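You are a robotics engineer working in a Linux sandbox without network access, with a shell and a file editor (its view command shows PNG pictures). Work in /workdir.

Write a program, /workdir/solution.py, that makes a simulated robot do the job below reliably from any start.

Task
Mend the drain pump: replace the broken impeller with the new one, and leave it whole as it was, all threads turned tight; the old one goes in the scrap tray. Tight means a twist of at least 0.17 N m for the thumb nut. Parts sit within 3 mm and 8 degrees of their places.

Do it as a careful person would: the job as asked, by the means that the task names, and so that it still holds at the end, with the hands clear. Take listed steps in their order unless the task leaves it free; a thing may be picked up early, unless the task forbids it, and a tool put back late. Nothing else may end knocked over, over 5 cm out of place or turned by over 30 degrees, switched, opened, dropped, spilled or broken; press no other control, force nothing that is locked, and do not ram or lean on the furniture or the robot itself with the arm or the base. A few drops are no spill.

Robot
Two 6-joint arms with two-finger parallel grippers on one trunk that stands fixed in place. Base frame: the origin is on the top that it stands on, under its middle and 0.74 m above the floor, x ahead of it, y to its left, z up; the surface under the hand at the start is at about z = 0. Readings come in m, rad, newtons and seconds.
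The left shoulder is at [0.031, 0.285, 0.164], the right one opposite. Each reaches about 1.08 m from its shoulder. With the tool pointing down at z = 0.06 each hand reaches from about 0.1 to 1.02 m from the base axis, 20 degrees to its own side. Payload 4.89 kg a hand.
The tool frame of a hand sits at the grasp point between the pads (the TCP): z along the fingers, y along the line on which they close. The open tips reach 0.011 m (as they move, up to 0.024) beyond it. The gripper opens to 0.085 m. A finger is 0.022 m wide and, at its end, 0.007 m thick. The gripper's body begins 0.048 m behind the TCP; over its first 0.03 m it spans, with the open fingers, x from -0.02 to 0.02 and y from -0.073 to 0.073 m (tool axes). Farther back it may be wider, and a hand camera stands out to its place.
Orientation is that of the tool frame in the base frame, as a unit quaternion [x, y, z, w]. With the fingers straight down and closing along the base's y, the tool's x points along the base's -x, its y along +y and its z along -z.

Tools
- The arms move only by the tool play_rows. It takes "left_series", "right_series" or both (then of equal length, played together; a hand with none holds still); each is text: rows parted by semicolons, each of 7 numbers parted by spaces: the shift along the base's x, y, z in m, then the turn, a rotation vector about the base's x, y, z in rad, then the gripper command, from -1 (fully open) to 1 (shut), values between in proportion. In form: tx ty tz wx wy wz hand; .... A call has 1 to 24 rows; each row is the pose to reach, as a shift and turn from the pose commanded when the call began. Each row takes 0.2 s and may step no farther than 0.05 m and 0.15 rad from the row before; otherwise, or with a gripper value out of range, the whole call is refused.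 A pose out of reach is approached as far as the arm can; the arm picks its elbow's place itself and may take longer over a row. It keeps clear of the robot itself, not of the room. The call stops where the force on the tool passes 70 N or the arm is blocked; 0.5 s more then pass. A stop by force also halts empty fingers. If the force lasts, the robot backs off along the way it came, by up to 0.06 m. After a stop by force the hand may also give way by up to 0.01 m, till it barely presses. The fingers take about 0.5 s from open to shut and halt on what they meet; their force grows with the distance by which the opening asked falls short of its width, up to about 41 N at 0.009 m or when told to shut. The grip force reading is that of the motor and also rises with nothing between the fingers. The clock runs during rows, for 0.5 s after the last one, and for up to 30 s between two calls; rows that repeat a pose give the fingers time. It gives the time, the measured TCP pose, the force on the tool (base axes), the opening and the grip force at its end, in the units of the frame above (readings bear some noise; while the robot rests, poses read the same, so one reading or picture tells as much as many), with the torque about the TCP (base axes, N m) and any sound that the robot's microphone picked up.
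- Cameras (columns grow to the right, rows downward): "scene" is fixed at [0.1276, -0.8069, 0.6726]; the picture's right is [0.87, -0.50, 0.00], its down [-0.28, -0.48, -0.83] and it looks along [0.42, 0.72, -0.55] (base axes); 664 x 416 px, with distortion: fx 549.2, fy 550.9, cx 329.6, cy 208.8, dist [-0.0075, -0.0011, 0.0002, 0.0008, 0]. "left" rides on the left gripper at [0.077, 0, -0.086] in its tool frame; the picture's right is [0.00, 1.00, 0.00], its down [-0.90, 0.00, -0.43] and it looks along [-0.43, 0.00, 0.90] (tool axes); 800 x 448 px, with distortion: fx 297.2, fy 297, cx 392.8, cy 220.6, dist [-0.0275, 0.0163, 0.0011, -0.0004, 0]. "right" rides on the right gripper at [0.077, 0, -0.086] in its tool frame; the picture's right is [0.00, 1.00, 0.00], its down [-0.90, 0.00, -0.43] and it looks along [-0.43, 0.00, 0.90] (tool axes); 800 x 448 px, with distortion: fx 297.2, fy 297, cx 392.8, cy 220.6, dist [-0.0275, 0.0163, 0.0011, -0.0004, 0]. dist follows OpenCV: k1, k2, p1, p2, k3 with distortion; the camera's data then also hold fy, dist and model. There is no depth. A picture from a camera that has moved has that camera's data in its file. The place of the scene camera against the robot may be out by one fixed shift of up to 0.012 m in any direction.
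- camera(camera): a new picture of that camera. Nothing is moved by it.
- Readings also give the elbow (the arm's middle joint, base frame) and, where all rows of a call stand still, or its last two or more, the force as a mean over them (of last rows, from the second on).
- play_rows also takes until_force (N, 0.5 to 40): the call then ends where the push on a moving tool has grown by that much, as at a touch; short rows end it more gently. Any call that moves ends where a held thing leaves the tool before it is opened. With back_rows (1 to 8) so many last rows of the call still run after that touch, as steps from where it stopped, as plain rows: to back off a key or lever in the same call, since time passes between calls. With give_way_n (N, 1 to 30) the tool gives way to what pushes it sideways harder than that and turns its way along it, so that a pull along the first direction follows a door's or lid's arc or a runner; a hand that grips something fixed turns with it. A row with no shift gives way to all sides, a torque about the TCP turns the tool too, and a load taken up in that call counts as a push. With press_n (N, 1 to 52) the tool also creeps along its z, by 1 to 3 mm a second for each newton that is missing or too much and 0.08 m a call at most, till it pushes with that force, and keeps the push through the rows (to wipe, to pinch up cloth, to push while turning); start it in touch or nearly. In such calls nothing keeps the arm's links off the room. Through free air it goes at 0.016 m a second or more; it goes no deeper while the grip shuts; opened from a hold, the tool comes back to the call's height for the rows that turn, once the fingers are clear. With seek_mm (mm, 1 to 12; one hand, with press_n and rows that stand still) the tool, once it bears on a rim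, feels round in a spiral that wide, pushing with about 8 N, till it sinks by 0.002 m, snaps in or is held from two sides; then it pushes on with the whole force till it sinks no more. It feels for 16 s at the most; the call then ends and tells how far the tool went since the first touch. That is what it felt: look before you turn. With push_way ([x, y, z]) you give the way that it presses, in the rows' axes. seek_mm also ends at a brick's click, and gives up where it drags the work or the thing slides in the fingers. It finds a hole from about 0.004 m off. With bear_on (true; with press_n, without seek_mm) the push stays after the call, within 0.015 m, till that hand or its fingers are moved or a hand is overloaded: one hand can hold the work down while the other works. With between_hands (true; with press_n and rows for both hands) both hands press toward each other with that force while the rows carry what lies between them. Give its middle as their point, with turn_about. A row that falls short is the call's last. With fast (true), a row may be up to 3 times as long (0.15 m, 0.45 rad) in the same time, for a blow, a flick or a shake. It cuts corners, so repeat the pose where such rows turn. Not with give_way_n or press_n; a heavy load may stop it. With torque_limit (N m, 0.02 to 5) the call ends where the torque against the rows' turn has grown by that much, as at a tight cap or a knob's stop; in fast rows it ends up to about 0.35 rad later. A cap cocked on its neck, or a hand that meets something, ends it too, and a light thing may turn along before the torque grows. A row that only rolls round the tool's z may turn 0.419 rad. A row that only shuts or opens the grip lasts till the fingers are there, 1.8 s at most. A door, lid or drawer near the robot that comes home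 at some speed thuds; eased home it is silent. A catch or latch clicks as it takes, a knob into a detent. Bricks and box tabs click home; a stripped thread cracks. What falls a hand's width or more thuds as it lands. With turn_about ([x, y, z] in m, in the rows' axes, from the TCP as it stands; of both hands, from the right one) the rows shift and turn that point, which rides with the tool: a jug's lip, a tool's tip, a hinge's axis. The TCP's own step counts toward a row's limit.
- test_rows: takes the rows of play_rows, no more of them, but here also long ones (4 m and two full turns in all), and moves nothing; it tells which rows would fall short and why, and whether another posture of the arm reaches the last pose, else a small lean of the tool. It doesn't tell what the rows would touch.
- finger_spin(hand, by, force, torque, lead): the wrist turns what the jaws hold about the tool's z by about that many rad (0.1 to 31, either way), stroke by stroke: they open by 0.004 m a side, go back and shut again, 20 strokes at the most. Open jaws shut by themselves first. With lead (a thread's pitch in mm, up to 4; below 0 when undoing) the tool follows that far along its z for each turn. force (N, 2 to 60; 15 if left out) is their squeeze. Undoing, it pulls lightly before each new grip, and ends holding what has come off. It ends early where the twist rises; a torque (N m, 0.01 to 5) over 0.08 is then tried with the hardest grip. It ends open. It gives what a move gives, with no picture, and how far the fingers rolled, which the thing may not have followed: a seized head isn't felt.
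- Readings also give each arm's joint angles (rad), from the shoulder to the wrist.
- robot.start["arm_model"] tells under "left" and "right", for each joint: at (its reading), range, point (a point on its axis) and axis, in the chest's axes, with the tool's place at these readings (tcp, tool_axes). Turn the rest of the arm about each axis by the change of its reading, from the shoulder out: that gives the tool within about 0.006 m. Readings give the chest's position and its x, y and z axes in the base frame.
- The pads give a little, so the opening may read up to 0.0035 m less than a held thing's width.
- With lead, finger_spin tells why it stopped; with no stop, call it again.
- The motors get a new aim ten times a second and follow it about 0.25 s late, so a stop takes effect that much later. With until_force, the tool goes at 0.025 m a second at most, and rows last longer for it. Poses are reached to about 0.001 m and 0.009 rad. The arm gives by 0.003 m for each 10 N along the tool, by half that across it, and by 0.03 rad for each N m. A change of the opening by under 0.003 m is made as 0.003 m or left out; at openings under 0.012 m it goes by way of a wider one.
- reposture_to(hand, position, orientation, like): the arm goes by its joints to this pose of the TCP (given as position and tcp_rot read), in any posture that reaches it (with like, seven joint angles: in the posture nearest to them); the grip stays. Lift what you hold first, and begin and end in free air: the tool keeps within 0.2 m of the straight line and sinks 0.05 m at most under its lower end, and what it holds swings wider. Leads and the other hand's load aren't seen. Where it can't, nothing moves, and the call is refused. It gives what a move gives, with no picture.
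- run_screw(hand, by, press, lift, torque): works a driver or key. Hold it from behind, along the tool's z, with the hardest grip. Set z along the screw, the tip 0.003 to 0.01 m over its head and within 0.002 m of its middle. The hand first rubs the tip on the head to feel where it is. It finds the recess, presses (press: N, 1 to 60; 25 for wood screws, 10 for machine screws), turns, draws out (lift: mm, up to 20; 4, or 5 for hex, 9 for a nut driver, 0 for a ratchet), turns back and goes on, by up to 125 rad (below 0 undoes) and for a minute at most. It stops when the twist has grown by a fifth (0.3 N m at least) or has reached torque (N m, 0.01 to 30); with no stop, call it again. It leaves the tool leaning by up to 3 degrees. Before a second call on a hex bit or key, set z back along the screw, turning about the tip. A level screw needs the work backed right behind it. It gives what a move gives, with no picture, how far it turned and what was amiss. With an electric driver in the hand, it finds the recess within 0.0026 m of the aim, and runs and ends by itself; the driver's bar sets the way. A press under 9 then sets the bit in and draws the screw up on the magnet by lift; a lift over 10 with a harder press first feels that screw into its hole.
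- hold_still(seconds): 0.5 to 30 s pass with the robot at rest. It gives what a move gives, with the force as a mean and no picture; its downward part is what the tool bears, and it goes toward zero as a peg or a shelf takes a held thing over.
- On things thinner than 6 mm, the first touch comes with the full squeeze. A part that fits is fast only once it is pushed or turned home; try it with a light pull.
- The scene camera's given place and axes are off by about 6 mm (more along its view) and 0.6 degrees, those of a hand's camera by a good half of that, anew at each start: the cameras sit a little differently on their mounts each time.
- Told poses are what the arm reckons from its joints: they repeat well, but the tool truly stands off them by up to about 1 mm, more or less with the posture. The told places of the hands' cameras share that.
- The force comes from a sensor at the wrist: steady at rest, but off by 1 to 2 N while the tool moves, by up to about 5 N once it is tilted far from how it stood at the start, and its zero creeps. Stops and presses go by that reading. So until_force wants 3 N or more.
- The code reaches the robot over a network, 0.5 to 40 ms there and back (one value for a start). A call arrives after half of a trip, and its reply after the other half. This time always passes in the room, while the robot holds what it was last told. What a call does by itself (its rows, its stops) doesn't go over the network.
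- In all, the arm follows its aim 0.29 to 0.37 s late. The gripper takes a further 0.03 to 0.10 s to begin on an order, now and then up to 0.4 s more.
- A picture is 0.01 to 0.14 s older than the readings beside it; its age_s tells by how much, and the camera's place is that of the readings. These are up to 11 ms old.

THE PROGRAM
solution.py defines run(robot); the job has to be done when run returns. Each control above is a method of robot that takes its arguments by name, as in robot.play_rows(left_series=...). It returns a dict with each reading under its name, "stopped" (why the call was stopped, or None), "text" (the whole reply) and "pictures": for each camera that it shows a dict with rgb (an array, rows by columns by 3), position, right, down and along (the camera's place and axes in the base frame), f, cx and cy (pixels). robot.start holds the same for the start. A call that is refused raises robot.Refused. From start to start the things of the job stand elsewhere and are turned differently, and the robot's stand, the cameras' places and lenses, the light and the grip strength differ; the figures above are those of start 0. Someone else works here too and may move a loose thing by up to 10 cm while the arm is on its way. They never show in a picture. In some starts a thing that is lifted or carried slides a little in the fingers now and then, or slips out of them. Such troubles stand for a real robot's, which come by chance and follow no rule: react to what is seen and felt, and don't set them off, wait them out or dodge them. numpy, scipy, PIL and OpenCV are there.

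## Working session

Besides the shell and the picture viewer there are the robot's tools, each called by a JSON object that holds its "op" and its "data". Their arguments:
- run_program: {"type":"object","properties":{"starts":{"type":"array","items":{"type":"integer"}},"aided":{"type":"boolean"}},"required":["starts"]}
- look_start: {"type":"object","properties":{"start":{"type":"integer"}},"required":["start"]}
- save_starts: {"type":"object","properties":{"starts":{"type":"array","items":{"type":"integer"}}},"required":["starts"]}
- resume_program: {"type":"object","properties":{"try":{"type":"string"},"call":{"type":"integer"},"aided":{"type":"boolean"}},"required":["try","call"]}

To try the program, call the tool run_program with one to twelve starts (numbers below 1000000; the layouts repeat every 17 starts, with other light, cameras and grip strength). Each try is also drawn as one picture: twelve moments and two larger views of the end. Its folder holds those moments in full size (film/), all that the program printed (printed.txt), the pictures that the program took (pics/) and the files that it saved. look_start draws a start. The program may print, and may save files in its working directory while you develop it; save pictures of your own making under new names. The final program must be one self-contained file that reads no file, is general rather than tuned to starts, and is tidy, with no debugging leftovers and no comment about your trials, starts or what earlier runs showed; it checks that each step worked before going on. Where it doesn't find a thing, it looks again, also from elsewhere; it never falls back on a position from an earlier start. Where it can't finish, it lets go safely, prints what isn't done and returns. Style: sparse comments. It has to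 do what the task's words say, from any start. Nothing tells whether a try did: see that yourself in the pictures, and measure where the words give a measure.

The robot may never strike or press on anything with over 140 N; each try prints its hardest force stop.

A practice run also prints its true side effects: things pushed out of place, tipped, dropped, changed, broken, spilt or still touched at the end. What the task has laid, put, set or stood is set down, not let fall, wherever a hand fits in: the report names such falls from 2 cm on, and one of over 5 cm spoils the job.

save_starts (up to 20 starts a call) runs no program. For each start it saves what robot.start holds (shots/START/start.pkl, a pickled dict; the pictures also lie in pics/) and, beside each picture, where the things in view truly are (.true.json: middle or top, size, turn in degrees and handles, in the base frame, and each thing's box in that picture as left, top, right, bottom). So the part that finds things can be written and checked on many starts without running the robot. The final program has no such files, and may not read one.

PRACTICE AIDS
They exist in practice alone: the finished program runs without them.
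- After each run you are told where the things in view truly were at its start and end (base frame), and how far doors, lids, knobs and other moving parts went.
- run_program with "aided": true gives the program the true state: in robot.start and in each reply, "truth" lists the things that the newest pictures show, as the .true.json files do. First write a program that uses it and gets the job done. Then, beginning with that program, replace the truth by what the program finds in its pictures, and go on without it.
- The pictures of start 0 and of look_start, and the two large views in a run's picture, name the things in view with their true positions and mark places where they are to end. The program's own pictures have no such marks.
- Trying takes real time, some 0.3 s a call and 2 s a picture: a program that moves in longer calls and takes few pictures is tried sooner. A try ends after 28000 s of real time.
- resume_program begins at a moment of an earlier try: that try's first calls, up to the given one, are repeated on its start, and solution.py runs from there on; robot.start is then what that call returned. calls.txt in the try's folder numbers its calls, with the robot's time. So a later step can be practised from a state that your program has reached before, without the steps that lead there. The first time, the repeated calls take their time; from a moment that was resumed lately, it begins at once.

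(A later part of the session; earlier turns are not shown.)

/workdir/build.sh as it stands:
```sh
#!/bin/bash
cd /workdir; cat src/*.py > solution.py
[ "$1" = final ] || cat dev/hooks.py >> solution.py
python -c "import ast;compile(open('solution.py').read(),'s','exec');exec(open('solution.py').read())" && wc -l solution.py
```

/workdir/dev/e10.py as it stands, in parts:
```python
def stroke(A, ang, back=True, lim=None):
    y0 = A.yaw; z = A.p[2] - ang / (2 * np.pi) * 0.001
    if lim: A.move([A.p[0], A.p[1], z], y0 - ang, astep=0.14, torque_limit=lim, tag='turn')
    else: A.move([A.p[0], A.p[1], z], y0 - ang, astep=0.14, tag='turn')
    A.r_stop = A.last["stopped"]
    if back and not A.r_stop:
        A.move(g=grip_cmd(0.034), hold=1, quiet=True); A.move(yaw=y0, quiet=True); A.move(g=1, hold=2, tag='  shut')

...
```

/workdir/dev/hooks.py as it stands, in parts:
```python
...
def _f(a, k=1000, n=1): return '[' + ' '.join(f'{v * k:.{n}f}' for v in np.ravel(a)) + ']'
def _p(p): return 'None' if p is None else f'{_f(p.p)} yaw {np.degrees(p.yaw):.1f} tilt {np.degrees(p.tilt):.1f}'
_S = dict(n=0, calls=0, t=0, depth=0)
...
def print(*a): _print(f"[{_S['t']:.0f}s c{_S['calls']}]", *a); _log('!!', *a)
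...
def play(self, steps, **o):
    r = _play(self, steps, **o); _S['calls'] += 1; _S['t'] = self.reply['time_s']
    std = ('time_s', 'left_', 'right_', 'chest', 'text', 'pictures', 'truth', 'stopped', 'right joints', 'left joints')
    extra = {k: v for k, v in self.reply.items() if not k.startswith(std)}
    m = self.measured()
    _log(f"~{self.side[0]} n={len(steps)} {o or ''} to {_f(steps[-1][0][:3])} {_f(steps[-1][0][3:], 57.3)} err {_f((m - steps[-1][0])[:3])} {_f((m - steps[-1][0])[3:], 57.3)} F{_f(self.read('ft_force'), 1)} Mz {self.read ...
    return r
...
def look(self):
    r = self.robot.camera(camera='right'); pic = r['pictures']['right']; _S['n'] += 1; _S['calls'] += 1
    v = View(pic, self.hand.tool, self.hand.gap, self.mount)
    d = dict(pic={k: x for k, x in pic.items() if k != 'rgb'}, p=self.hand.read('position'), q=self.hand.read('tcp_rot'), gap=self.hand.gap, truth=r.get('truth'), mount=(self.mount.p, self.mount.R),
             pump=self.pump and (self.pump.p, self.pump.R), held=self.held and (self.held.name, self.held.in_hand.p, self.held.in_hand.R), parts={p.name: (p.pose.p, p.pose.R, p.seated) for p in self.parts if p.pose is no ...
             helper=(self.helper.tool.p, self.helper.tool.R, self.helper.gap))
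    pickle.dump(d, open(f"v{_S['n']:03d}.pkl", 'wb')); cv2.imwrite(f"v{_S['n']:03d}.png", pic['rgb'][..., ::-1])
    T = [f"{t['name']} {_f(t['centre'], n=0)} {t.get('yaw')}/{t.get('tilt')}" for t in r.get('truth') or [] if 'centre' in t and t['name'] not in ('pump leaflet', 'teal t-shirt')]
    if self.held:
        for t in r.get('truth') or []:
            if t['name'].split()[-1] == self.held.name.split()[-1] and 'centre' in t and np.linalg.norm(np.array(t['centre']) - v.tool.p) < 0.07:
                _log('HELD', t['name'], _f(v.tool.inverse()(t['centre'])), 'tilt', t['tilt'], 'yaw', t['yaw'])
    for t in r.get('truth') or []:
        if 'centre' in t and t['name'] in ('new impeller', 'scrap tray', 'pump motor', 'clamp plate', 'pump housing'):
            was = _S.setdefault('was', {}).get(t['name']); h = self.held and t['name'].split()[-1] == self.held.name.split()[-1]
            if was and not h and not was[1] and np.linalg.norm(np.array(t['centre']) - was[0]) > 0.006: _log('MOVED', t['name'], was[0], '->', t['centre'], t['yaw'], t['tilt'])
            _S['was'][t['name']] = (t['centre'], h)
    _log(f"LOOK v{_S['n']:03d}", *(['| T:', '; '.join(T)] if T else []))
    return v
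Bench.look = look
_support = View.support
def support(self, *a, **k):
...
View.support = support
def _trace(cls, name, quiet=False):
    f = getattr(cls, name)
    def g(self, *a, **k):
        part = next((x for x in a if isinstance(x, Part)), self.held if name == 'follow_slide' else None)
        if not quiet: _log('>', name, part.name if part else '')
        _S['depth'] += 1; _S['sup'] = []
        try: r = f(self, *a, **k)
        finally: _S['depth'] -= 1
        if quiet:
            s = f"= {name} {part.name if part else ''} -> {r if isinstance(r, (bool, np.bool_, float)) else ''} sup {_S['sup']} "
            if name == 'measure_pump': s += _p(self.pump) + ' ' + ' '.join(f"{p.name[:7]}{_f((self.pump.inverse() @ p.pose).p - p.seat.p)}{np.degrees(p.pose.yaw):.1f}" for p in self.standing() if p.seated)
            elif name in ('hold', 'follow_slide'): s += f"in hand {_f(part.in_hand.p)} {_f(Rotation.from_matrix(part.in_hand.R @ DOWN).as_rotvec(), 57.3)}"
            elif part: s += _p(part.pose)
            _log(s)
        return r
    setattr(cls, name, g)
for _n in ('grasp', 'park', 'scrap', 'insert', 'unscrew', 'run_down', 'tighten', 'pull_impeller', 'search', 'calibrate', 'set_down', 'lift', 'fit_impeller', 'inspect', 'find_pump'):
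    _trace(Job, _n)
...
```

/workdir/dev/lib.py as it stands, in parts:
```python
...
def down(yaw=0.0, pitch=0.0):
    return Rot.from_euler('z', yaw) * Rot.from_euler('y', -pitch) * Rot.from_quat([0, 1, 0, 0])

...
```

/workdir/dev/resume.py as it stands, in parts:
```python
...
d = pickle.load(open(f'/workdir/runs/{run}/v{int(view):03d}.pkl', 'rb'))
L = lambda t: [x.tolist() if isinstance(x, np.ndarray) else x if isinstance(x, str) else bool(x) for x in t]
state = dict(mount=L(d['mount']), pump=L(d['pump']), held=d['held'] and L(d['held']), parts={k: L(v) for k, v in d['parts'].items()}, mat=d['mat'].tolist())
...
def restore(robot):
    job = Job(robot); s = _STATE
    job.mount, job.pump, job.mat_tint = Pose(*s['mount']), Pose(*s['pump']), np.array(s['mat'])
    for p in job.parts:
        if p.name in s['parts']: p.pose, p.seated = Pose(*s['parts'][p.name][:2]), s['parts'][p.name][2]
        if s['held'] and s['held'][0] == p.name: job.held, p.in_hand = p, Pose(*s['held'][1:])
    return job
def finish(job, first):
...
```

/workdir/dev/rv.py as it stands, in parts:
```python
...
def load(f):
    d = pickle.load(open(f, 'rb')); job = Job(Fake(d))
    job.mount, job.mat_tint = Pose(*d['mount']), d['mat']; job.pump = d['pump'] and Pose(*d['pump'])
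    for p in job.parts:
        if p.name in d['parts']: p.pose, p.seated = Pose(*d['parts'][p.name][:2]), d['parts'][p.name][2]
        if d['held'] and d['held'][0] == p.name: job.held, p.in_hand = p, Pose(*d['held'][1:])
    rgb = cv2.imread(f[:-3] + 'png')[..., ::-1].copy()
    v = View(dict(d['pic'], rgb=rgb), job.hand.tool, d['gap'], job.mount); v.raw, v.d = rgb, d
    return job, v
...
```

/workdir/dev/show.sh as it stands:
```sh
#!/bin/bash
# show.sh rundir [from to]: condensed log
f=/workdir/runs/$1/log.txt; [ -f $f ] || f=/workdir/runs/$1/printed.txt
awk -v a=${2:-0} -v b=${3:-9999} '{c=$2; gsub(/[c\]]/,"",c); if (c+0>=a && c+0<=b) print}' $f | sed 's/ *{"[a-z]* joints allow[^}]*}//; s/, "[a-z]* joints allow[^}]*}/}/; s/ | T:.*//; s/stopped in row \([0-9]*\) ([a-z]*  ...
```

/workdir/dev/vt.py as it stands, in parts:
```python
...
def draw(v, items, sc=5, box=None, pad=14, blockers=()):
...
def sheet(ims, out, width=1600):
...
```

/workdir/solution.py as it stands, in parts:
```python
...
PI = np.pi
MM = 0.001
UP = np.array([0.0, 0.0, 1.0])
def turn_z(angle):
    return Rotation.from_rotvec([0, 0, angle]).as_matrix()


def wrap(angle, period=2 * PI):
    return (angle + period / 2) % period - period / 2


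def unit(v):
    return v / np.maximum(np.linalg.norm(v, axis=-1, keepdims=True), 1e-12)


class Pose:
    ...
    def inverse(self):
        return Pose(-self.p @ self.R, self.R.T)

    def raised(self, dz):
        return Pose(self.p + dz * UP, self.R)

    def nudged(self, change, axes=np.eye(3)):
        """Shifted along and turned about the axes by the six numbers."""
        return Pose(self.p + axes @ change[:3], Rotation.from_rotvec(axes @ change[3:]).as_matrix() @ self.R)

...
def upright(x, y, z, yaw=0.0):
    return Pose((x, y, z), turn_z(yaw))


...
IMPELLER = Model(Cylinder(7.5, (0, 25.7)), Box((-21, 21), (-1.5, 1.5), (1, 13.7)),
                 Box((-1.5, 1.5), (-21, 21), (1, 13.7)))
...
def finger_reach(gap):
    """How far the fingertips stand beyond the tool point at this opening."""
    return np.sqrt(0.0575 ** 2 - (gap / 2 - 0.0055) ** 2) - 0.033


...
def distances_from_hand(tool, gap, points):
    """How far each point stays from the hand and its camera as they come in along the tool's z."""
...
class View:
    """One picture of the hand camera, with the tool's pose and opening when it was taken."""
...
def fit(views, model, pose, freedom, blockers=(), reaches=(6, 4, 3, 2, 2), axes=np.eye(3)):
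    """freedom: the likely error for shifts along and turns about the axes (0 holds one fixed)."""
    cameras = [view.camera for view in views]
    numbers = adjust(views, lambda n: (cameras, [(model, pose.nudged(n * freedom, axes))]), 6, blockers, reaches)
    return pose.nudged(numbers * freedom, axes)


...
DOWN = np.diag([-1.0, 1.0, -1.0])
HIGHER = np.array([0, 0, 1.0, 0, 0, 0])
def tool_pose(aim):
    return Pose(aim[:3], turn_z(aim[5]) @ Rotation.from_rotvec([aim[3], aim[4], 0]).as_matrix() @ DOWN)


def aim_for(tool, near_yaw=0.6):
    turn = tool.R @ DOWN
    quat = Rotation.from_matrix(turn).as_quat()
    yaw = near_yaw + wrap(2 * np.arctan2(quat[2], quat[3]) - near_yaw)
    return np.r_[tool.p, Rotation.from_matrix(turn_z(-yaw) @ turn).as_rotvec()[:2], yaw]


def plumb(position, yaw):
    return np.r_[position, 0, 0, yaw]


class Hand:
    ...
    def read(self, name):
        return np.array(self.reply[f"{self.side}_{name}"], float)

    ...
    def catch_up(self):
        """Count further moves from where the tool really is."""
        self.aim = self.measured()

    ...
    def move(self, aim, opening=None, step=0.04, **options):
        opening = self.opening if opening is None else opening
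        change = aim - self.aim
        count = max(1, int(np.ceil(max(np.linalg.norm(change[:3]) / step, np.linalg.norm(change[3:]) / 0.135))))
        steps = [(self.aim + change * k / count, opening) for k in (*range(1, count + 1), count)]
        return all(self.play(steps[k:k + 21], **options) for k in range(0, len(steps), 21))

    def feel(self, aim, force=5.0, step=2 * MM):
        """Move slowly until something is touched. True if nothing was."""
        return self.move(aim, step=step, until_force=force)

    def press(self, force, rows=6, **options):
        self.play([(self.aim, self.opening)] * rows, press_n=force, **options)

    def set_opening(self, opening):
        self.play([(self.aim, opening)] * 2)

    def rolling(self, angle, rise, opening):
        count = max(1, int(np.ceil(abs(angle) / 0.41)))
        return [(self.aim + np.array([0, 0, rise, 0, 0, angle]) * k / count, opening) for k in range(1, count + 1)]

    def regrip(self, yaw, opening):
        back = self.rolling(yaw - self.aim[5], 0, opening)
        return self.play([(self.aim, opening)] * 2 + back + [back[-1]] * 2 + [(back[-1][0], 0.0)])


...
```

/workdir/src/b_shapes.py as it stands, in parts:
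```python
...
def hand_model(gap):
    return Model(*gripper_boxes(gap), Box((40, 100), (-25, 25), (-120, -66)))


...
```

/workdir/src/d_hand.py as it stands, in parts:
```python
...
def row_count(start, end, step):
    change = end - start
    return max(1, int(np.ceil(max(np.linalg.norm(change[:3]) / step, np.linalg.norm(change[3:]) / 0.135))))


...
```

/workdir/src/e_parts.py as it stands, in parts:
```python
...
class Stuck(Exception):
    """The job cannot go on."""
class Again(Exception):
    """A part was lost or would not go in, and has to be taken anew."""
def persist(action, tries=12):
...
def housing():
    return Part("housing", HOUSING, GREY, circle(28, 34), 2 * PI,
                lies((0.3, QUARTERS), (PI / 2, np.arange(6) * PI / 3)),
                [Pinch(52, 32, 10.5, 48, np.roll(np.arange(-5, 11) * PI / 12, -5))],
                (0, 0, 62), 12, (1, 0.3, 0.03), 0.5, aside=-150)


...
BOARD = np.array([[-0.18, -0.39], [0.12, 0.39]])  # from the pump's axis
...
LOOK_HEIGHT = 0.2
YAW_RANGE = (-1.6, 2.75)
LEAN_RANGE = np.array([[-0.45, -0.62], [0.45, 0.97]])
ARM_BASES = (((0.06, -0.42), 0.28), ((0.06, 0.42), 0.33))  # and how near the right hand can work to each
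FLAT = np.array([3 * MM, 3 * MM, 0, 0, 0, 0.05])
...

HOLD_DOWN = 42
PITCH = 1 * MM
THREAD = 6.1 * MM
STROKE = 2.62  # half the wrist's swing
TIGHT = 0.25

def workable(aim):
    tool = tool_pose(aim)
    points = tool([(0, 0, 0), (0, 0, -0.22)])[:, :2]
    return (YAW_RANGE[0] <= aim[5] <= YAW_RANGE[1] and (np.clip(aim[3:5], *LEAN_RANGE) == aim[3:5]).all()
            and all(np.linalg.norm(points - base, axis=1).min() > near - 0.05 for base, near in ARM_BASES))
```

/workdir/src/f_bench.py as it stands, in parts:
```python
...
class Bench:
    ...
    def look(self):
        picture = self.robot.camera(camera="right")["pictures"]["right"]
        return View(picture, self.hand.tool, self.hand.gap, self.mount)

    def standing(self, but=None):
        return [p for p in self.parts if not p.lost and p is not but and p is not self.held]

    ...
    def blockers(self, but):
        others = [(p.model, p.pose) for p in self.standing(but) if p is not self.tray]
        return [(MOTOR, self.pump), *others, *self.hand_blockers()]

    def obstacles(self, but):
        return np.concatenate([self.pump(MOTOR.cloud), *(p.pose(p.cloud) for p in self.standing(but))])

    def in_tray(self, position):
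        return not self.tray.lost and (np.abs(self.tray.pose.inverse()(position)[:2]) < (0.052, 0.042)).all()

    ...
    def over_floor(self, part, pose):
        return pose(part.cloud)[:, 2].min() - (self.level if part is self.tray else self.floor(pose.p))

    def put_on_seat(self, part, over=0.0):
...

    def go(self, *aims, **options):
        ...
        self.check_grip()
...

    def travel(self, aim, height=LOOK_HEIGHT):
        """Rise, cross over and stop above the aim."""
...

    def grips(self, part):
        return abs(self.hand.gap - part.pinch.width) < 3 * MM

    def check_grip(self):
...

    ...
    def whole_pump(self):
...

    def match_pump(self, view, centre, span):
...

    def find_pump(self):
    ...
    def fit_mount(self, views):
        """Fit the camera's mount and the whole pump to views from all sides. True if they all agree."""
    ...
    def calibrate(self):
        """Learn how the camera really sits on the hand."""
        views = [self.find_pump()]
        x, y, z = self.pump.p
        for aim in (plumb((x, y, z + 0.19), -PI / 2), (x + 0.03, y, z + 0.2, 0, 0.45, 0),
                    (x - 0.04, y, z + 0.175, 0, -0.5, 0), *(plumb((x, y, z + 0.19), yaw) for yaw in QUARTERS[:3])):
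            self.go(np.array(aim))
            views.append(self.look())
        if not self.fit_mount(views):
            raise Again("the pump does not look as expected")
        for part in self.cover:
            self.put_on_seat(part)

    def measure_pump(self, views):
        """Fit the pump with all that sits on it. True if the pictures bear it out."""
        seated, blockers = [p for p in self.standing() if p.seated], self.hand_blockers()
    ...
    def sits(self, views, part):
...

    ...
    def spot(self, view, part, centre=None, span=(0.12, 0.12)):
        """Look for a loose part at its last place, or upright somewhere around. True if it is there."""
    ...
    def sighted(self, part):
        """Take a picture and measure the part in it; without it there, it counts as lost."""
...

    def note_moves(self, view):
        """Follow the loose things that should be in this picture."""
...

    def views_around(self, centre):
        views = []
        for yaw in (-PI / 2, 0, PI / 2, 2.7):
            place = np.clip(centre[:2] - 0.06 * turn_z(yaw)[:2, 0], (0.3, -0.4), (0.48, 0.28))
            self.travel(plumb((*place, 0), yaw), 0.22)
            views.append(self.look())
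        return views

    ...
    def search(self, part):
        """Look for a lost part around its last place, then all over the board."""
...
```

```bash
cd /workdir && python - <<'EOF'
def sub(path, old, new):
    s = open(path).read(); assert s.count(old) == 1, (path, old, s.count(old)); open(path, 'w').write(s.replace(old, new))
def cut(path, start, end, new):
    s = open(path).read(); a = s.index(start); b = s.index(end, a) if end else len(s); open(path, 'w').write(s[:a] + new + s[b:])
cut('src/e_parts.py', 'def workable(aim):', None, '''def within_reach(place):
    for base, near in ARM_BASES:
        place = base + unit(place - base) * max(near, np.linalg.norm(place - base))
    return place


def overreach(aim):
    wrist = tool_pose(aim)((0, 0, -0.22))[:2]
    return np.linalg.norm(within_reach(wrist) - wrist)


def wrist_allows(aim):
    return YAW_RANGE[0] <= aim[5] <= YAW_RANGE[1] and (np.clip(aim[3:5], *LEAN_RANGE) == aim[3:5]).all()
''')
F = 'src/f_bench.py'
sub(F, '''            place = np.clip(centre[:2] - 0.06 * turn_z(yaw)[:2, 0], (0.3, -0.4), (0.48, 0.28))
            self.travel(plumb((*place, 0), yaw), 0.22)
''', '''            self.look_down_on(centre - 0.06 * turn_z(yaw)[:, 0], yaw, 0.22)
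''')
sub(F, '''    def grips(self, part):''', '''    def look_down_on(self, position, yaw, height=LOOK_HEIGHT):
        place = np.clip(position[:2], (0.24, -0.5), (self.pump.p[0] + 0.09, 0.3))
        self.travel(plumb((*within_reach(place), 0), yaw), height)

    def grips(self, part):''')
sub(F, '''        """Learn how the camera really sits on the hand."""
''', '''        """Learn how the camera really sits on the hand. Gives a view of the whole board."""
        self.mount = Pose()
''')
sub(F, '''            self.put_on_seat(part)

''', '''            self.put_on_seat(part)
        return views[0]

''')
EOF
cat > src/g_handling.py <<'EOF'


# ---------------------------------------------------------------- picking up and putting down

class Handling(Bench):
    def surroundings(self, but):
        """The obstacles, and points before and behind the board where the trunk and the leaflet stand."""
        fence = np.mgrid[-0.24:0.17:2j, -0.4:0.4:0.02, 0.1:0.4:0.05].reshape(3, -1).T
        return np.concatenate([self.obstacles(but), self.pump(fence)])

    @staticmethod
    def crowding(aim, opening, points, own=np.zeros((0, 3))):
        distances = distances_from_hand(tool_pose(aim), opening, np.concatenate([points, own]))
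        return (3 * np.maximum(1 - distances / (2 * MM), 0).sum() + 0.1 * np.exp(-distances[:len(points)] / 0.005).sum()
                + 100 * max(overreach(aim) - 0.02, 0) + 0.05 * abs(aim[5] - 0.1))

    def possible_grips(self, part):
        """Each as (cost, pinch, aim). Best is a full grip along the part's axis, then one that can set it upright."""
        floor = self.floor(part.pose.p)
        for rank, pinch in enumerate(part.pinches):
            for yaw, pitch in product(pinch.yaws, np.arange(-18, 18) * PI / 18):
                if not wrist_allows(aim_for(part.pose @ pinch.tool(yaw, pitch))):
                    continue
                cost = 2 * rank + 0.05 * abs(yaw) + 3 * abs(pitch) + 6 * abs(pitch - np.clip(pitch, *LEAN_RANGE[:, 1]))
                for shift, depth in product((0, 4.5 * MM, -4.5 * MM, 9 * MM, -9 * MM), (pinch.depth, 3 * MM)):
                    tool = part.pose @ pinch.tool(yaw, pitch, shift, depth)
                    if tool(hand_model(pinch.width).cloud)[:, 2].min() > floor - 0.5 * MM:
                        yield cost + 200 * abs(shift) + (depth < pinch.depth), pinch, aim_for(tool)

    def plan_grip(self, part):
        if part.seated:
            part.pinch = part.pinches[0]
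            return aim_for(Pose(part.pose.p, self.pump.R) @ part.pinch.tool(part.pinch.yaws[0]))
        points, own = self.surroundings(part), part.pose(part.cloud)
        best, least = None, np.inf
        for cost, pinch, aim in sorted(self.possible_grips(part), key=lambda grip: grip[0]):
            if cost >= least:
                break
            cost += self.crowding(aim, pinch.opening, points, own)
            cost += 4 * sum(np.exp(-np.sum(((aim - missed) / np.repeat([0.01, 0.3], 3)) ** 2)) for _, missed in part.misses)
            if cost < least:
                part.pinch, best, least = pinch, aim, cost
        if best is None:
            raise Stuck(f"the {part.name} lies so that it cannot be gripped")
        return best

    def grasp(self, part):
        """Shut the fingers on the part, where it is seen to be just before."""
        hand = self.hand
        for _ in range(10):
            if part.lost:
                self.search(part)
            self.look_down_on(part.pose.p, self.plan_grip(part)[5])
            if not self.sighted(part):
                continue
            aim, before = self.plan_grip(part), part.pose
            tool, opening = tool_pose(aim), part.pinch.opening
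            back = np.r_[-tool.R[:, 2], 0, 0, 0]
            clear = finger_reach(opening) - tool.inverse()(before(part.cloud))[:, 2].min()
            self.travel(aim + (clear + 0.012) * back)
            self.go(aim + (clear + 0.012) * back, opening=opening)
            if not self.sighted(part):
                continue
            shift, turn = part.pose.p - before.p, wrap(Pose(R=part.pose.R @ before.R.T).yaw, part.period)
            if np.linalg.norm(shift) > 8 * MM or abs(turn) > 0.2 or abs(part.pose.tilt - before.tilt) > 0.1:
                continue
            aim[:3], aim[5] = part.pose.p + turn_z(turn) @ (aim[:3] - before.p), aim[5] + turn
            hand.catch_up()
            hand.move(aim + (clear + 0.004) * back)
            if hand.feel(aim, 6, 4 * MM) or (hand.aim - aim) @ back < 1.5 * MM:
                hand.set_opening(0)
                if self.grips(part):
                    return
                hand.set_opening(opening)
            hand.move(aim + (clear + 0.012) * back, step=0.01)
            part.misses.append((part.pose.p, aim))
            part.lost, part.seated = True, False
        raise Stuck(f"the {part.name} could not be gripped")

    def hold(self, part):
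        """Note how the part, still at rest, lies in the shut fingers."""
        view = self.look()
        pose = fit([view], part.model, part.pose, FLAT, self.blockers(part))
        part.in_hand, self.held = view.tool.inverse() @ pose, part

    def lift(self, part):
        """Draw the part clear of what it rests on. False if it is held fast."""
        way = 4 * MM + part.lead_in * (self.over_floor(part, part.pose) > 5 * MM)
        free = self.hand.feel(self.hand.aim + way * HIGHER, 6.5, 3 * MM)
        self.check_grip()
        part.seated = part.seated and not free
        return free

    def let_go(self):
        part, self.held = self.held, None
        part.pose = self.hand.tool @ part.in_hand
        self.hand.set_opening(part.pinch.opening)
        self.hand.move(self.hand.aim + 0.03 * HIGHER, step=0.02)

    def follow_slide(self, view):
        """Measure the held part anew if it has slid in the fingers."""
        part, axes = self.held, view.tool.R
        before = view.tool @ part.in_hand
        sunk = fit([view], part.model, before, np.array([0, 0.5 * MM, 1.5 * MM, 0, 0, 0]), axes=axes)
        freedom = np.array([2 * MM, 0.3 * MM, 2 * MM, 0.003, 0.05, 0.03])
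        slid = [fit([view], part.model, before.nudged(np.array([x * MM, 0, z * MM, 0, tilt, 0]), axes), freedom, axes=axes)
                for x, z, tilt in ((0, 0, 0), (0, 4, 0), (0, 8, 0), (3, 2, 0), (-3, 2, 0), (0, 2, 0.15), (0, 2, -0.15))]
        choices = [(before, 0), (sunk, 0.05), *((pose, 0.14) for pose in slid)]
        pose = max(choices, key=lambda choice: support([view], part.model, choice[0]) - choice[1])[0]
        part.in_hand = view.tool.inverse() @ pose

    def carry(self, aim):
        """Bring the load over the aim, no higher than it takes to clear what stands on the way."""
        part, tops = self.held, np.full((200, 400), self.level + 0.028)

        def cells(points):
            return tuple((points[:, :2] / (5 * MM) + (0, 200)).astype(int).T)

        points = self.obstacles(part)
        np.maximum.at(tops, cells(points), points[:, 2])
        tops = ndimage.maximum_filter(tops, 7) + 0.01
        bulk = np.concatenate([hand_model(part.pinch.width).cloud, part.in_hand(part.cloud)])
        start, end = self.hand.aim * (1 - HIGHER), aim * (1 - HIGHER)
        way = np.linspace(start, end, row_count(start, end, 0.02) + 1)
        needed = [(tops[cells(points)] - points[:, 2]).max() for points in (tool_pose(stop)(bulk) for stop in way)]
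        needed = ndimage.maximum_filter1d(needed, 3)
        way[:, 2] = np.minimum(np.maximum.accumulate(needed), np.maximum.accumulate(needed[::-1])[::-1])
        if abs(way[0, 2] - self.hand.aim[2]) > 1.5 * MM:
            self.go(way[0], step=0.025)
        self.go(*way[1:], step=0.025)

    def aim_to_put(self, part, target):
        """The handiest aim that brings the held part to the target, or to a pose that looks the same."""
        aims = [aim_for(Pose(target.p, turn_z(turn) @ target.R) @ part.in_hand.inverse())
                for turn in np.arange(0, 2 * PI - 0.01, part.period)]
        return min(aims, key=lambda aim: abs(aim[5] - 0.2))

    def resting(self, part, position, lean, yaw):
        """The aim at which the held part is over the position and it, or else a fingertip, meets the floor."""
        aim = np.r_[0, 0, 0, lean, yaw]
        tool = tool_pose(aim)
        load = tool @ part.in_hand
        lowest = min(load(part.cloud)[:, 2].min(), tool(hand_model(part.pinch.width).cloud)[:, 2].min() + MM)
        aim[:3] = *(position - load.p)[:2], self.floor(position) - lowest
        return aim

    def free_place(self, part, shunned):
        """An aim that stands the held part as upright as can be on the near half of the board, with room around it."""
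        up = DOWN @ part.in_hand.R[:, 2]
        lean = np.clip((np.arcsin(up[1]), -np.arctan2(up[0], up[2])), *LEAN_RANGE)
        yaws = [self.aim_to_put(part, self.pump)[5]] if np.abs(lean).max() < 0.2 else (PI / 2, -PI / 2)
        points = self.surroundings(part)
        others = cKDTree(np.concatenate([self.obstacles(part), *shunned])[:, :2])
        places = []
        for x, y, yaw in product((-0.13, -0.11, -0.09, -0.07), np.arange(-0.335, 0.34, 0.015), yaws):
            aim = self.resting(part, self.pump((x, y, 0)), lean, yaw)
            cloud = (tool_pose(aim) @ part.in_hand)(part.cloud)
            foot = self.pump.inverse()(cloud[cloud[:, 2] < cloud[:, 2].min() + 3 * MM])[:, :2]
            if (foot > BOARD[0] + 0.012).all() and (foot < BOARD[1] - 0.012).all():
                cramped = 0.036 - min(others.query(cloud[:, :2])[0].min(), 0.036)
                places.append((200 * (cramped + overreach(aim)) + 10 * np.hypot(x + 0.12, y - part.aside), aim))
        places.sort(key=lambda place: place[0])
        return min(places[:40], key=lambda place: place[0] + self.crowding(place[1], part.pinch.opening, points))[1]

    def set_down(self, part, aim):
        """Lower the held part to the aim and let go. False if something was in the way."""
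        hand = self.hand
        self.go(np.r_[aim[:2], min(hand.aim[2], aim[2] + 0.04), aim[3:]], step=0.02)
        if hand.feel(aim + 0.008 * HIGHER, step=4 * MM):
            hand.feel(aim - 0.006 * HIGHER)
        self.check_grip()
        if hand.aim[2] > aim[2] + 4 * MM:
            self.follow_slide(self.look())
            if hand.aim[2] > self.resting(part, (hand.tool @ part.in_hand).p, aim[3:5], aim[5])[2] + 4 * MM:
                return False
        self.let_go()
        part.misses, part.lost = [], part.pose.tilt > 0.15
        if not part.lost:
            part.pose = upright(*part.pose.p[:2], self.floor(part.pose.p), part.pose.yaw)
        return True

    def park(self, part):
        shunned = []
        aim = self.free_place(part, shunned)
        for _ in range(8):
            self.carry(aim)
            view = self.look()
            self.note_moves(view)
            self.follow_slide(view)
            before, aim = aim, self.free_place(part, shunned)
            if np.abs((aim - before) * (1 - HIGHER) / np.repeat([8 * MM, 0.2], 3)).max() < 1:
                if self.set_down(part, aim):
                    return
                shunned.append((tool_pose(aim) @ part.in_hand)(part.cloud))
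                aim = self.free_place(part, shunned)
        raise Stuck(f"there is no free place for the {part.name}")

    def lay_aside(self, part):
        self.park(part)
        if part.lost:
            raise Again(f"the {part.name} does not stand upright yet")

    def scrap(self, part):
        for _ in range(6):
            if self.tray.lost:
                self.search(self.tray)
            points = self.surroundings(part)
            aim = min((self.resting(part, self.tray.pose.p, (0, 0), yaw) for yaw in np.arange(-3, 6) * PI / 6),
                      key=lambda aim: self.crowding(aim, part.pinch.opening, points))
            self.carry(aim)
            view, before = self.look(), self.tray.pose.p
            self.follow_slide(view)
            if not self.spot(view, self.tray):
                self.tray.lost = True
            elif (np.linalg.norm(self.tray.pose.p - before) < 0.012
                  and self.set_down(part, self.resting(part, self.tray.pose.p, (0, 0), aim[5]))):
                self.travel(self.hand.aim)
                if not self.sighted(self.tray):
                    self.search(self.tray)
                if not self.in_tray(part.pose.p):
                    raise Again("the broken impeller is not in the tray")
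                return
        raise Stuck("the broken impeller could not be laid in the tray")

    # ------------------------------------------------------------ seating a part

    def seat_aim(self, part, over):
        seat = self.pump @ part.seat.raised(over)
        if part is self.plate:
            seat.p[:2] += 0.4 * (self.housing.pose.p - seat.p)[:2]
        return self.aim_to_put(part, seat)

    def insert(self, part, over=0.0):
        """Lower the held part to this height over its seat, and keep hold of it."""
        hand, clear = self.hand, part.lead_in - over + 4 * MM
        for _ in range(3):
            if part.in_hand.tilt < PI - 0.08:
                break
            self.carry(self.seat_aim(part, over))
            view = self.look()
            self.follow_slide(view)
            if not self.measure_pump([view]):
                self.find_pump()
                continue
            if part.in_hand.tilt < PI - 0.08:
                break
            aim = self.seat_aim(part, over)
            hand.catch_up()
            self.go(np.r_[aim[:2], hand.aim[2], aim[3:]], aim + clear * HIGHER, step=0.015)
            for _ in range(3):
                hand.feel(np.r_[hand.aim[:2], aim[2] - 5 * MM, hand.aim[3:]])
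                self.check_grip()
                if hand.aim[2] < aim[2] + 2.5 * MM:
                    return
                hand.press(10, seek_mm=3)
                hand.press(1)
                self.check_grip()
            hand.feel(hand.aim + clear * HIGHER, 12, 3 * MM)
        self.park(part)
        raise Again(f"the {part.name} needs a better grip")

    def leave_seated(self, part, over=0.0):
        self.let_go()
        self.put_on_seat(part, over)
        self.travel(self.hand.aim)
        views = [self.look()]
        if not (self.measure_pump(views) and self.sits(views, part)):
            part.lost, part.seated = True, False
            self.search(part)
            if not part.seated or part.over_seat > over + 2.5 * MM:
                raise Again(f"the {part.name} does not sit on the pump")

    def is_fast(self, part):
        """Try the gripped part with a light pull."""
        fast = not self.hand.feel(self.hand.aim + 5 * MM * HIGHER, 3.5, 1 * MM)
        return fast and self.grips(part)
EOF
cat > src/h_job.py <<'EOF'


# ---------------------------------------------------------------- the job

class Job(Handling):
    def take(self, part):
        if part is self.old and part.seated:
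            self.clear_helpers_way()
        self.grasp(part)
        if part is self.old and part.seated:
            self.pull_impeller(part)
        elif part in self.nuts and part.seated:
            self.unscrew(part)
        else:
            self.hold(part)
            if not self.lift(part):
                part.misses.append((part.pose.p, self.hand.aim))
                self.let_go()
                raise Again(f"the {part.name} would not lift")

    def bring(self, part, deliver):
        def attempt():
            if self.held is not part:
                self.take(part)
            deliver(part)

        persist(attempt)

    def fit_part(self, part):
        self.insert(part)
        self.leave_seated(part)

    # ------------------------------------------------------------ the impellers

    def helper_aims(self):
        """The left hand's way in from the side, to where its fingertips bear on the motor's rim."""
        turn = np.array([0, -1.0, self.pump.yaw - PI / 2])
        axes = tool_pose(np.r_[0, 0, 0, turn]).R
        touch = self.pump((0, 0.0195, 0.0675)) - axes @ (0.011, 0, finger_reach(HELPER_OPENING))
        way = (self.pump((0, 0.2, 0.18)), touch - 0.06 * axes[:, 2] + 0.015 * UP, touch + 0.012 * UP, touch)
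        return [plumb(self.pump((0, 0.34, 0.26)), turn[2]), *(np.r_[position, turn] for position in way)]

    def clear_helpers_way(self):
        for _ in range(4):
            self.look_down_on(self.pump((-0.02, 0.06, 0)), 0)
            view = self.look()
            self.old.pose = max((Pose(self.old.pose.p, turn_z(yaw)) for yaw in np.arange(0, PI / 2, 0.05)),
                                key=lambda pose: support([view], IMPELLER, pose))
            if not self.measure_pump([view]):
                self.find_pump()
                continue
            self.note_moves(view)
            tool = tool_pose(self.helper_aims()[-1])
            in_the_way = [p for p in self.standing(self.tray) if not p.seated
                          and distances_from_hand(tool, HELPER_OPENING, p.pose(p.cloud)).min() < 4 * MM]
            if not in_the_way:
                return
            self.bring(in_the_way[0], self.lay_aside)
        raise Stuck("there is no room to hold the motor down")

    def bear_down(self, touch):
        """Load the motor's rim with the left hand, step by step. False if the fingertips find no hold."""
        helper = self.helper
        zero = helper.read("ft_force")[2]
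        if helper.feel(touch - 0.01 * HIGHER, step=3 * MM) or abs(helper.aim[2] - touch[2]) > 6 * MM:
            return False
        while helper.aim[2] > touch[2] - 0.022:
            missing = HOLD_DOWN - (helper.read("ft_force")[2] - zero)
            if missing < 0:
                return True
            if not helper.move(helper.aim - np.clip(0.15 * missing, 0.8, 3) * MM * HIGHER):
                break
        return False

    def pull_impeller(self, part):
        hand, helper = self.hand, self.helper
        *way, touch = self.helper_aims()
        way_back = [helper.aim]
        self.hold(part)
        for aim, step in zip(way, (0.04, 0.04, 0.03, 0.01)):
            if helper.move(aim, opening=HELPER_OPENING, step=step):
                way_back.append(aim)
            else:
                break
        pulled = (len(way_back) > len(way) and self.bear_down(touch)
                  and hand.move(hand.aim + 0.03 * HIGHER, step=1.5 * MM))
        for aim in way_back[::-1]:
            if not any(helper.move(aim) for _ in range(3)):
                raise Stuck("the left hand cannot withdraw")
        self.check_grip()
        if not pulled:
            self.let_go()
            raise Again("the broken impeller did not come off")
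        part.seated = False

    def fit_impeller(self, part):
        hand = self.hand
        self.insert(part)
        for force in (30, 42, 52):
            hand.press(force, rows=12)
            hand.press(1)
            start = hand.aim
            if self.is_fast(part):
                self.leave_seated(part)
                return
            self.check_grip()
            hand.feel(start - 2 * MM * HIGHER)
        self.park(part)
        raise Again("the new impeller did not snap onto the shaft")

    # ------------------------------------------------------------ the thumb nuts

    def screw(self, nut, angle):
        """Turn the gripped nut, stroke by stroke; above zero drives it down."""
        hand, way = self.hand, -np.sign(angle)
        left = abs(angle)
        while left > 1e-3:
            room = STROKE - way * (hand.aim[5] - hand.middle_yaw)
            if room < min(left, 0.5):
                hand.regrip(hand.middle_yaw - way * STROKE, nut.pinch.opening)
                room = 2 * STROKE
            turn = min(left, room)
            rise = way * turn / (2 * PI) * PITCH
            if not self.grips(nut) or not hand.play(hand.rolling(way * turn, rise, 0.0)):
                hand.set_opening(nut.pinch.opening)
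                raise Again(f"the {nut.name} could not be turned")
            nut.over_seat, left = nut.over_seat + rise, left - turn

    def grip_afresh(self, nut, aim):
        self.hand.set_opening(nut.pinch.opening)
        self.hand.move(aim)
        self.hand.set_opening(0)

    def unscrew(self, nut):
        self.screw(nut, -2 * PI * (max(THREAD - nut.over_seat, 0) / PITCH + 0.6))
        for _ in range(4):
            self.put_on_seat(nut, THREAD)
            self.hand.regrip(0.0, nut.pinch.opening)
            self.hold(nut)
            start = self.hand.aim
            if self.lift(nut):
                return
            self.held = None
            self.grip_afresh(nut, start - 1.5 * MM * HIGHER)
            self.screw(nut, -2 * PI * 1.6)
        self.hand.set_opening(nut.pinch.opening)
        raise Stuck(f"the {nut.name} does not come off")

    def grasp_on_stud(self, nut):
        """Grip the nut with the wrist wound back for a full stroke."""
        self.grasp(nut)
        if not nut.seated:
            self.hand.set_opening(nut.pinch.opening)
            raise Again(f"the {nut.name} is not on its stud")
        self.hand.regrip(self.hand.middle_yaw + STROKE, nut.pinch.opening)

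    def fit_nut(self, nut):
        """Screw the nut on until it is just short of the plate; tightened alone it would cock the plate."""
        hand = self.hand
        self.insert(nut, THREAD)
        self.leave_seated(nut, THREAD)
        for _ in range(3):
            self.put_on_seat(nut, THREAD)
            self.grasp_on_stud(nut)
            hand.move(hand.aim - 0.5 * MM * HIGHER)
            self.screw(nut, 2 * STROKE)
            start = hand.aim
            if self.is_fast(nut):
                self.grip_afresh(nut, start)
                self.screw(nut, 2 * PI * (nut.over_seat - 0.3 * MM) / PITCH)
                hand.set_opening(nut.pinch.opening)
                return
            if self.grips(nut):
                hand.feel(start)
            hand.set_opening(nut.pinch.opening)
        self.put_on_seat(nut, THREAD)
        raise Again(f"the {nut.name} did not take the thread")

    def tighten(self, nut, torque):
        """Turn in small steps until the twist is reached. Gives the angle that this took."""
        hand = self.hand
        self.put_on_seat(nut)
        self.grasp_on_stud(nut)
        zero, step, turned = hand.read("moment")[2], 0.1, 0.0
        while turned < 16:
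            self.screw(nut, step)
            turned += step
            twist = hand.read("moment")[2] - zero
            if twist >= torque:
                hand.set_opening(nut.pinch.opening)
                self.put_on_seat(nut)
                return turned
            step = np.clip((torque - twist) / 0.6, 0.06, 0.3)
        hand.set_opening(nut.pinch.opening)
        raise Again(f"the {nut.name} did not get tight")

    def tighten_both(self):
        self.tighten(self.nuts[1], 0.4 * TIGHT)
        for k in range(8):
            if self.tighten(self.nuts[k % 2], TIGHT * (0.7 if k == 0 else 1)) < 0.35 and k > 1:
                return
        raise Stuck("the nuts do not stay tight")

    # ------------------------------------------------------------ from start to end

    def survey(self):
        for hand in (self.helper, self.hand):
            hand.move(np.r_[hand.aim[:2], max(hand.aim[2], 0.39), hand.aim[3:]])
        self.helper.move(plumb((0.4, 0.5, 0.35), 0))
        for part in self.cover:
            part.seated = True
        view = self.calibrate()
        for part in (self.tray, self.new):
            if not self.spot(view, part, self.pump((-0.03, 0, 0)), (0.17, 0.42)):
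                self.search(part)

    def open_pump(self):
        self.bring(self.plate, self.lay_aside)
        self.bring(self.housing, self.lay_aside)
        self.put_on_seat(self.old)

    def inspect(self):
        views = []
        for yaw in (PI / 2, 0):
            self.look_down_on(self.pump.p, self.pump.yaw + yaw)
            views.append(self.look())
        if not self.measure_pump(views) or not all(self.sits(views, part) for part in self.cover):
            raise Again("the pump does not look whole")

    def steps(self):
        return [("find the pump, the tray and the new impeller", lambda: persist(self.survey, 3)),
                ("take off the thumb nuts", lambda: [self.bring(nut, self.lay_aside) for nut in self.nuts]),
                ("take off the plate and the housing", self.open_pump),
                ("put the broken impeller in the tray", lambda: self.bring(self.old, self.scrap)),
                ("press on the new impeller", lambda: self.bring(self.new, self.fit_impeller)),
                ("put back the housing", lambda: self.bring(self.housing, self.fit_part)),
                ("put back the plate", lambda: self.bring(self.plate, self.fit_part)),
                ("screw on the thumb nuts", lambda: [self.bring(nut, self.fit_nut) for nut in self.nuts]),
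                ("tighten the thumb nuts", lambda: persist(self.tighten_both, 3)),
                ("check the whole pump", lambda: persist(self.inspect, 2))]

    def withdraw(self):
        """Put down whatever is held and take the hand up, clear of the pump."""
        hand = self.hand
        try:
            if self.held:
                self.park(self.held)
        except (Stuck, Again):
            if self.held:
                for position in ((*hand.aim[:2], 0.22), self.pump((-0.11, 0, 0.21))):
                    hand.move(np.r_[position, hand.aim[3:]])
                hand.feel(hand.aim * (1 - HIGHER), step=4 * MM)
                self.let_go()
        if hand.opening == 0:
            hand.set_opening(hand.gap + 0.01)
        hand.move(np.r_[hand.aim[:2], 0.32, hand.aim[3:]])


def run(robot):
    job = Job(robot)
    steps = job.steps()
    try:
        while steps:
            steps[0][1]()
            steps.pop(0)
        print("The pump is mended.")
    except (Stuck, Again, robot.Refused) as trouble:
        print(f"Stopped: {trouble}. Not done: {'; '.join(name for name, _ in steps)}.")
    job.withdraw()
EOF
python - <<'EOF'
def sub(path, old, new):
    s = open(path).read(); assert s.count(old) == 1, (path, old, s.count(old)); open(path, 'w').write(s.replace(old, new))
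def cut(path, start, end, new):
    s = open(path).read(); a = s.index(start); b = s.index(end, a) if end else len(s); open(path, 'w').write(s[:a] + new + s[b:])
sub('/workdir/src/e_parts.py', 'HOLD_DOWN = 42\n', 'HELPER_OPENING = 0.06\nHOLD_DOWN = 42\n')
H='/workdir/dev/hooks.py'
sub(H, "parts={p.name: (p.pose.p, p.pose.R, p.seated) for p in self.parts if p.pose is not None}", "parts={p.name: (p.pose.p, p.pose.R, p.seated, p.lost, p.over_seat) for p in self.parts if p.pose is not None}")
cut(H, '_support = View.support', 'def _trace', '''_support = support
def support(*a, **k):
    r = _support(*a, **k); _S.setdefault('sup', []).append(round(float(r), 2)); return r
''')
sub(H, '''sup {_S['sup']} "''', '''sup {_S['sup'] if len(_S['sup']) < 12 else sorted(_S['sup'])[::-1][:8]} "''')
sub(H, "if name == 'measure_pump': s +=", "if name == 'plan_grip': s += f'{_f(r[:3])} {_f(r[3:], 57.3)} in part {_f(part.pose.inverse()(r[:3]))} w {part.pinch.width}'\n            elif name in ('measure_pump', 'fit_mount'): s +=")
sub(H, "for p in self.standing() if p.seated)", "for p in self.standing() if p.seated and name != 'fit_mount')")
sub(H, "elif part: s += _p(part.pose)", "elif part: s += _p(part.pose) + (' SEATED' if part.seated else '')")
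cut(H, "for _n in ('grasp'", None, '''for _n in ('grasp', 'park', 'scrap', 'insert', 'unscrew', 'fit_nut', 'tighten', 'pull_impeller', 'search', 'calibrate', 'set_down', 'lift', 'fit_impeller', 'inspect', 'find_pump', 'carry', 'bear_down'):
    _trace(Job, _n)
for _n in ('spot', 'measure_pump', 'sits', 'hold', 'follow_slide', 'hunt', 'plan_grip', 'fit_mount'):
    _trace(Job, _n, True)
''')
R='/workdir/dev/rv.py'
sub(R, "        if p.name in d['parts']: p.pose, p.seated = Pose(*d['parts'][p.name][:2]), d['parts'][p.name][2]\n", """        if p.name in d['parts']:
            t = d['parts'][p.name]; p.pose, p.seated, p.lost = Pose(*t[:2]), t[2], len(t) > 3 and t[3]
            p.over_seat = t[4] if len(t) > 3 else float(p.seated and p in job.nuts) * max(0, (job.pump.inverse() @ p.pose).p[2] - p.seat.p[2])
""")
sub('/workdir/dev/resume.py', "        if p.name in s['parts']: p.pose, p.seated = Pose(*s['parts'][p.name][:2]), s['parts'][p.name][2]\n", """        if p.name in s['parts']:
            t = s['parts'][p.name]; p.pose, p.seated, p.lost, p.over_seat = Pose(*t[:2]), t[2], len(t) > 3 and t[3], t[4] if len(t) > 3 else 0.0
""")
sub('/workdir/dev/resume.py', "x if isinstance(x, str) else bool(x)", "x if isinstance(x, str) else float(x) if isinstance(x, float) else bool(x)")
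EOF
./build.sh; python -m pyflakes solution.py 2>/dev/null | head
cat > /tmp/cal.py <<'EOF'
exec(open('/workdir/dev/rv.py').read())
import time, os
for run in sorted(glob.glob('/workdir/runs/01[568]_start*'))[int(sys.argv[1])::2]:
    if not os.path.exists(run + '/v007.pkl'): continue
    L = [load(f'{run}/v00{k}.pkl') for k in range(1, 8)]
    job, views = L[1][0], [v for _, v in L]
    T = [t for t in views[0].d['truth'] or [] if t['name'] == 'clamp plate']
    t0 = time.time()
    for v in views: v.camera = v.told
    job.mount = Pose()
    job.pump = job.match_pump(views[0], (0.36, -0.05), (0.18, 0.35))[1]
    ok = job.fit_mount(views)
    print(run[14:], ok, F([support([v], job.whole_pump(), job.pump) for v in views], 1, 2), F(job.pump.p), T and T[0]['centre'], F(job.mount.p), F(Rotation.from_matrix(job.mount.R).as_rotvec(), 57.3), f'{time.time() - t0:.0f}s', flush=True)
EOF
(OMP_NUM_THREADS=1 python /tmp/cal.py 0 > /tmp/c0.txt 2>&1 &  OMP_NUM_THREADS=1 python /tmp/cal.py 1 > /tmp/c1.txt 2>&1; wait); sort /tmp/c0.txt /tmp/c1.txt
```

```text
1517 solution.py
016_start0 True [0.65 0.71 0.75 0.74 0.72 0.71 0.68] [393.6 -69.5 8.7] [0.394, -0.07, 0.111] [1.1 -0.1 -0.1] [0.1 0.2 0.1] 4s
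016_start11 True [0.69 0.74 0.67 0.75 0.69 0.72 0.66] [394.2 -168.9 7.8] [0.394, -0.17, 0.111] [0.3 -0.8 2.6] [0.0 0.3 -0.0] 4s
016_start4 True [0.69 0.74 0.73 0.74 0.70 0.70 0.67] [394.3 -70.4 8.6] [0.394, -0.07, 0.111] [1.9 3.7 0.2] [-0.2 -0.2 0.1] 4s
016_start5 True [0.60 0.66 0.71 0.67 0.69 0.70 0.63] [394.3 -70.3 8.6] [0.394, -0.07, 0.111] [-3.1 0.6 -3.1] [0.1 0.5 0.1] 4s
018_start0 True [0.64 0.72 0.74 0.73 0.72 0.73 0.68] [393.5 -69.5 8.5] [0.394, -0.07, 0.111] [1.0 -0.1 0.1] [0.1 0.2 0.1] 4s
018_start1 True [0.71 0.74 0.76 0.77 0.71 0.74 0.69] [393.3 -69.7 8.4] [0.394, -0.07, 0.111] [1.9 3.5 -2.9] [-0.2 0.1 0.0] 4s
018_start2 True [0.70 0.75 0.79 0.78 0.77 0.76 0.74] [394.0 -69.3 8.7] [0.394, -0.07, 0.111] [-0.2 -2.2 5.8] [-0.1 0.1 -0.5] 4s
018_start3 True [0.70 0.73 0.77 0.55 0.73 0.74 0.73] [394.1 -70.9 8.0] [0.394, -0.07, 0.111] [0.6 2.3 -3.4] [0.1 0.3 -0.4] 4s
018_start4 True [0.68 0.72 0.74 0.73 0.66 0.72 0.64] [394.2 -70.3 8.2] [0.394, -0.07, 0.111] [2.0 3.3 0.1] [-0.2 -0.2 0.1] 4s
018_start6 True [0.72 0.76 0.75 0.77 0.74 0.73 0.69] [394.2 -69.5 8.9] [0.394, -0.07, 0.111] [0.9 3.3 -2.2] [-0.0 -0.0 -0.2] 4s
018_start7 True [0.66 0.74 0.77 0.78 0.73 0.73 0.68] [394.0 -68.2 8.9] [0.394, -0.07, 0.111] [1.9 3.2 -2.5] [0.1 0.0 -0.1] 4s
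018_start8 True [0.63 0.68 0.69 0.70 0.67 0.67 0.62] [394.2 -70.0 8.6] [0.394, -0.07, 0.111] [1.6 -1.6 -1.9] [-0.0 0.0 -0.3] 4s
```

```bash
cd /workdir && cat > /tmp/cal3.py <<'EOF'
exec(open('/workdir/dev/rv.py').read())
run='/workdir/runs/018_start3'
L = [load(f'{run}/v00{k}.pkl') for k in range(1, 8)]
job, views = L[1][0], [v for _, v in L]
for v in views: v.camera = v.told
job.mount = Pose()
job.pump = job.match_pump(views[0], (0.36, -0.05), (0.18, 0.35))[1]
ok = job.fit_mount(views)
W = job.whole_pump()
for v in views:
    s, p = job.match_pump(v, job.pump.p, (0.02, 0.02)); print(round(s, 2), F(p.p - job.pump.p), v.d['pic'].get('age_s'))
sheet([draw(views[k], [(W, job.pump)], 3) for k in (3, 4)], '/tmp/m.png')
EOF
python /tmp/cal3.py; dev/show.sh 018_start3 9 14 | cut -c1-200
```

```text
0.71 [-0.1 -0.0 0.0] 0.017
0.73 [0.1 0.0 0.0] 0.017
0.78 [-0.1 0.1 0.0] 0.013
0.77 [0.9 0.2 0.0] 0.018
0.75 [0.0 -0.2 0.0] 0.012
0.71 [0.0 0.0 0.0] 0.018
0.74 [-0.0 0.0 0.0] 0.014
[19s c9]  ~r n=14  to [422.1 -72.7 209.0] [0.0 25.8 0.0] err [0.4 0.3 0.6] [-0.1 -0.0 -0.1] F[-0.1 0.0 1.1] Mz -0.01 gap 85.2  
[19s c10]  LOOK v003
[21s c11]  ~r n=9  to [352.1 -72.7 184.0] [0.0 -28.6 0.0] err [-0.1 0.7 0.3] [-0.1 -0.2 0.0] F[0.0 -0.6 -2.0] Mz 0.04 gap 85.2  
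[21s c12]  LOOK v004
[23s c13]  ~r n=5  to [392.1 -72.7 199.0] [0.0 0.0 0.0] err [0.2 -0.3 0.3] [0.1 -0.1 0.0] F[-0.9 -0.1 -0.3] Mz -0.02 gap 85.2  
[23s c14]  LOOK v005
```

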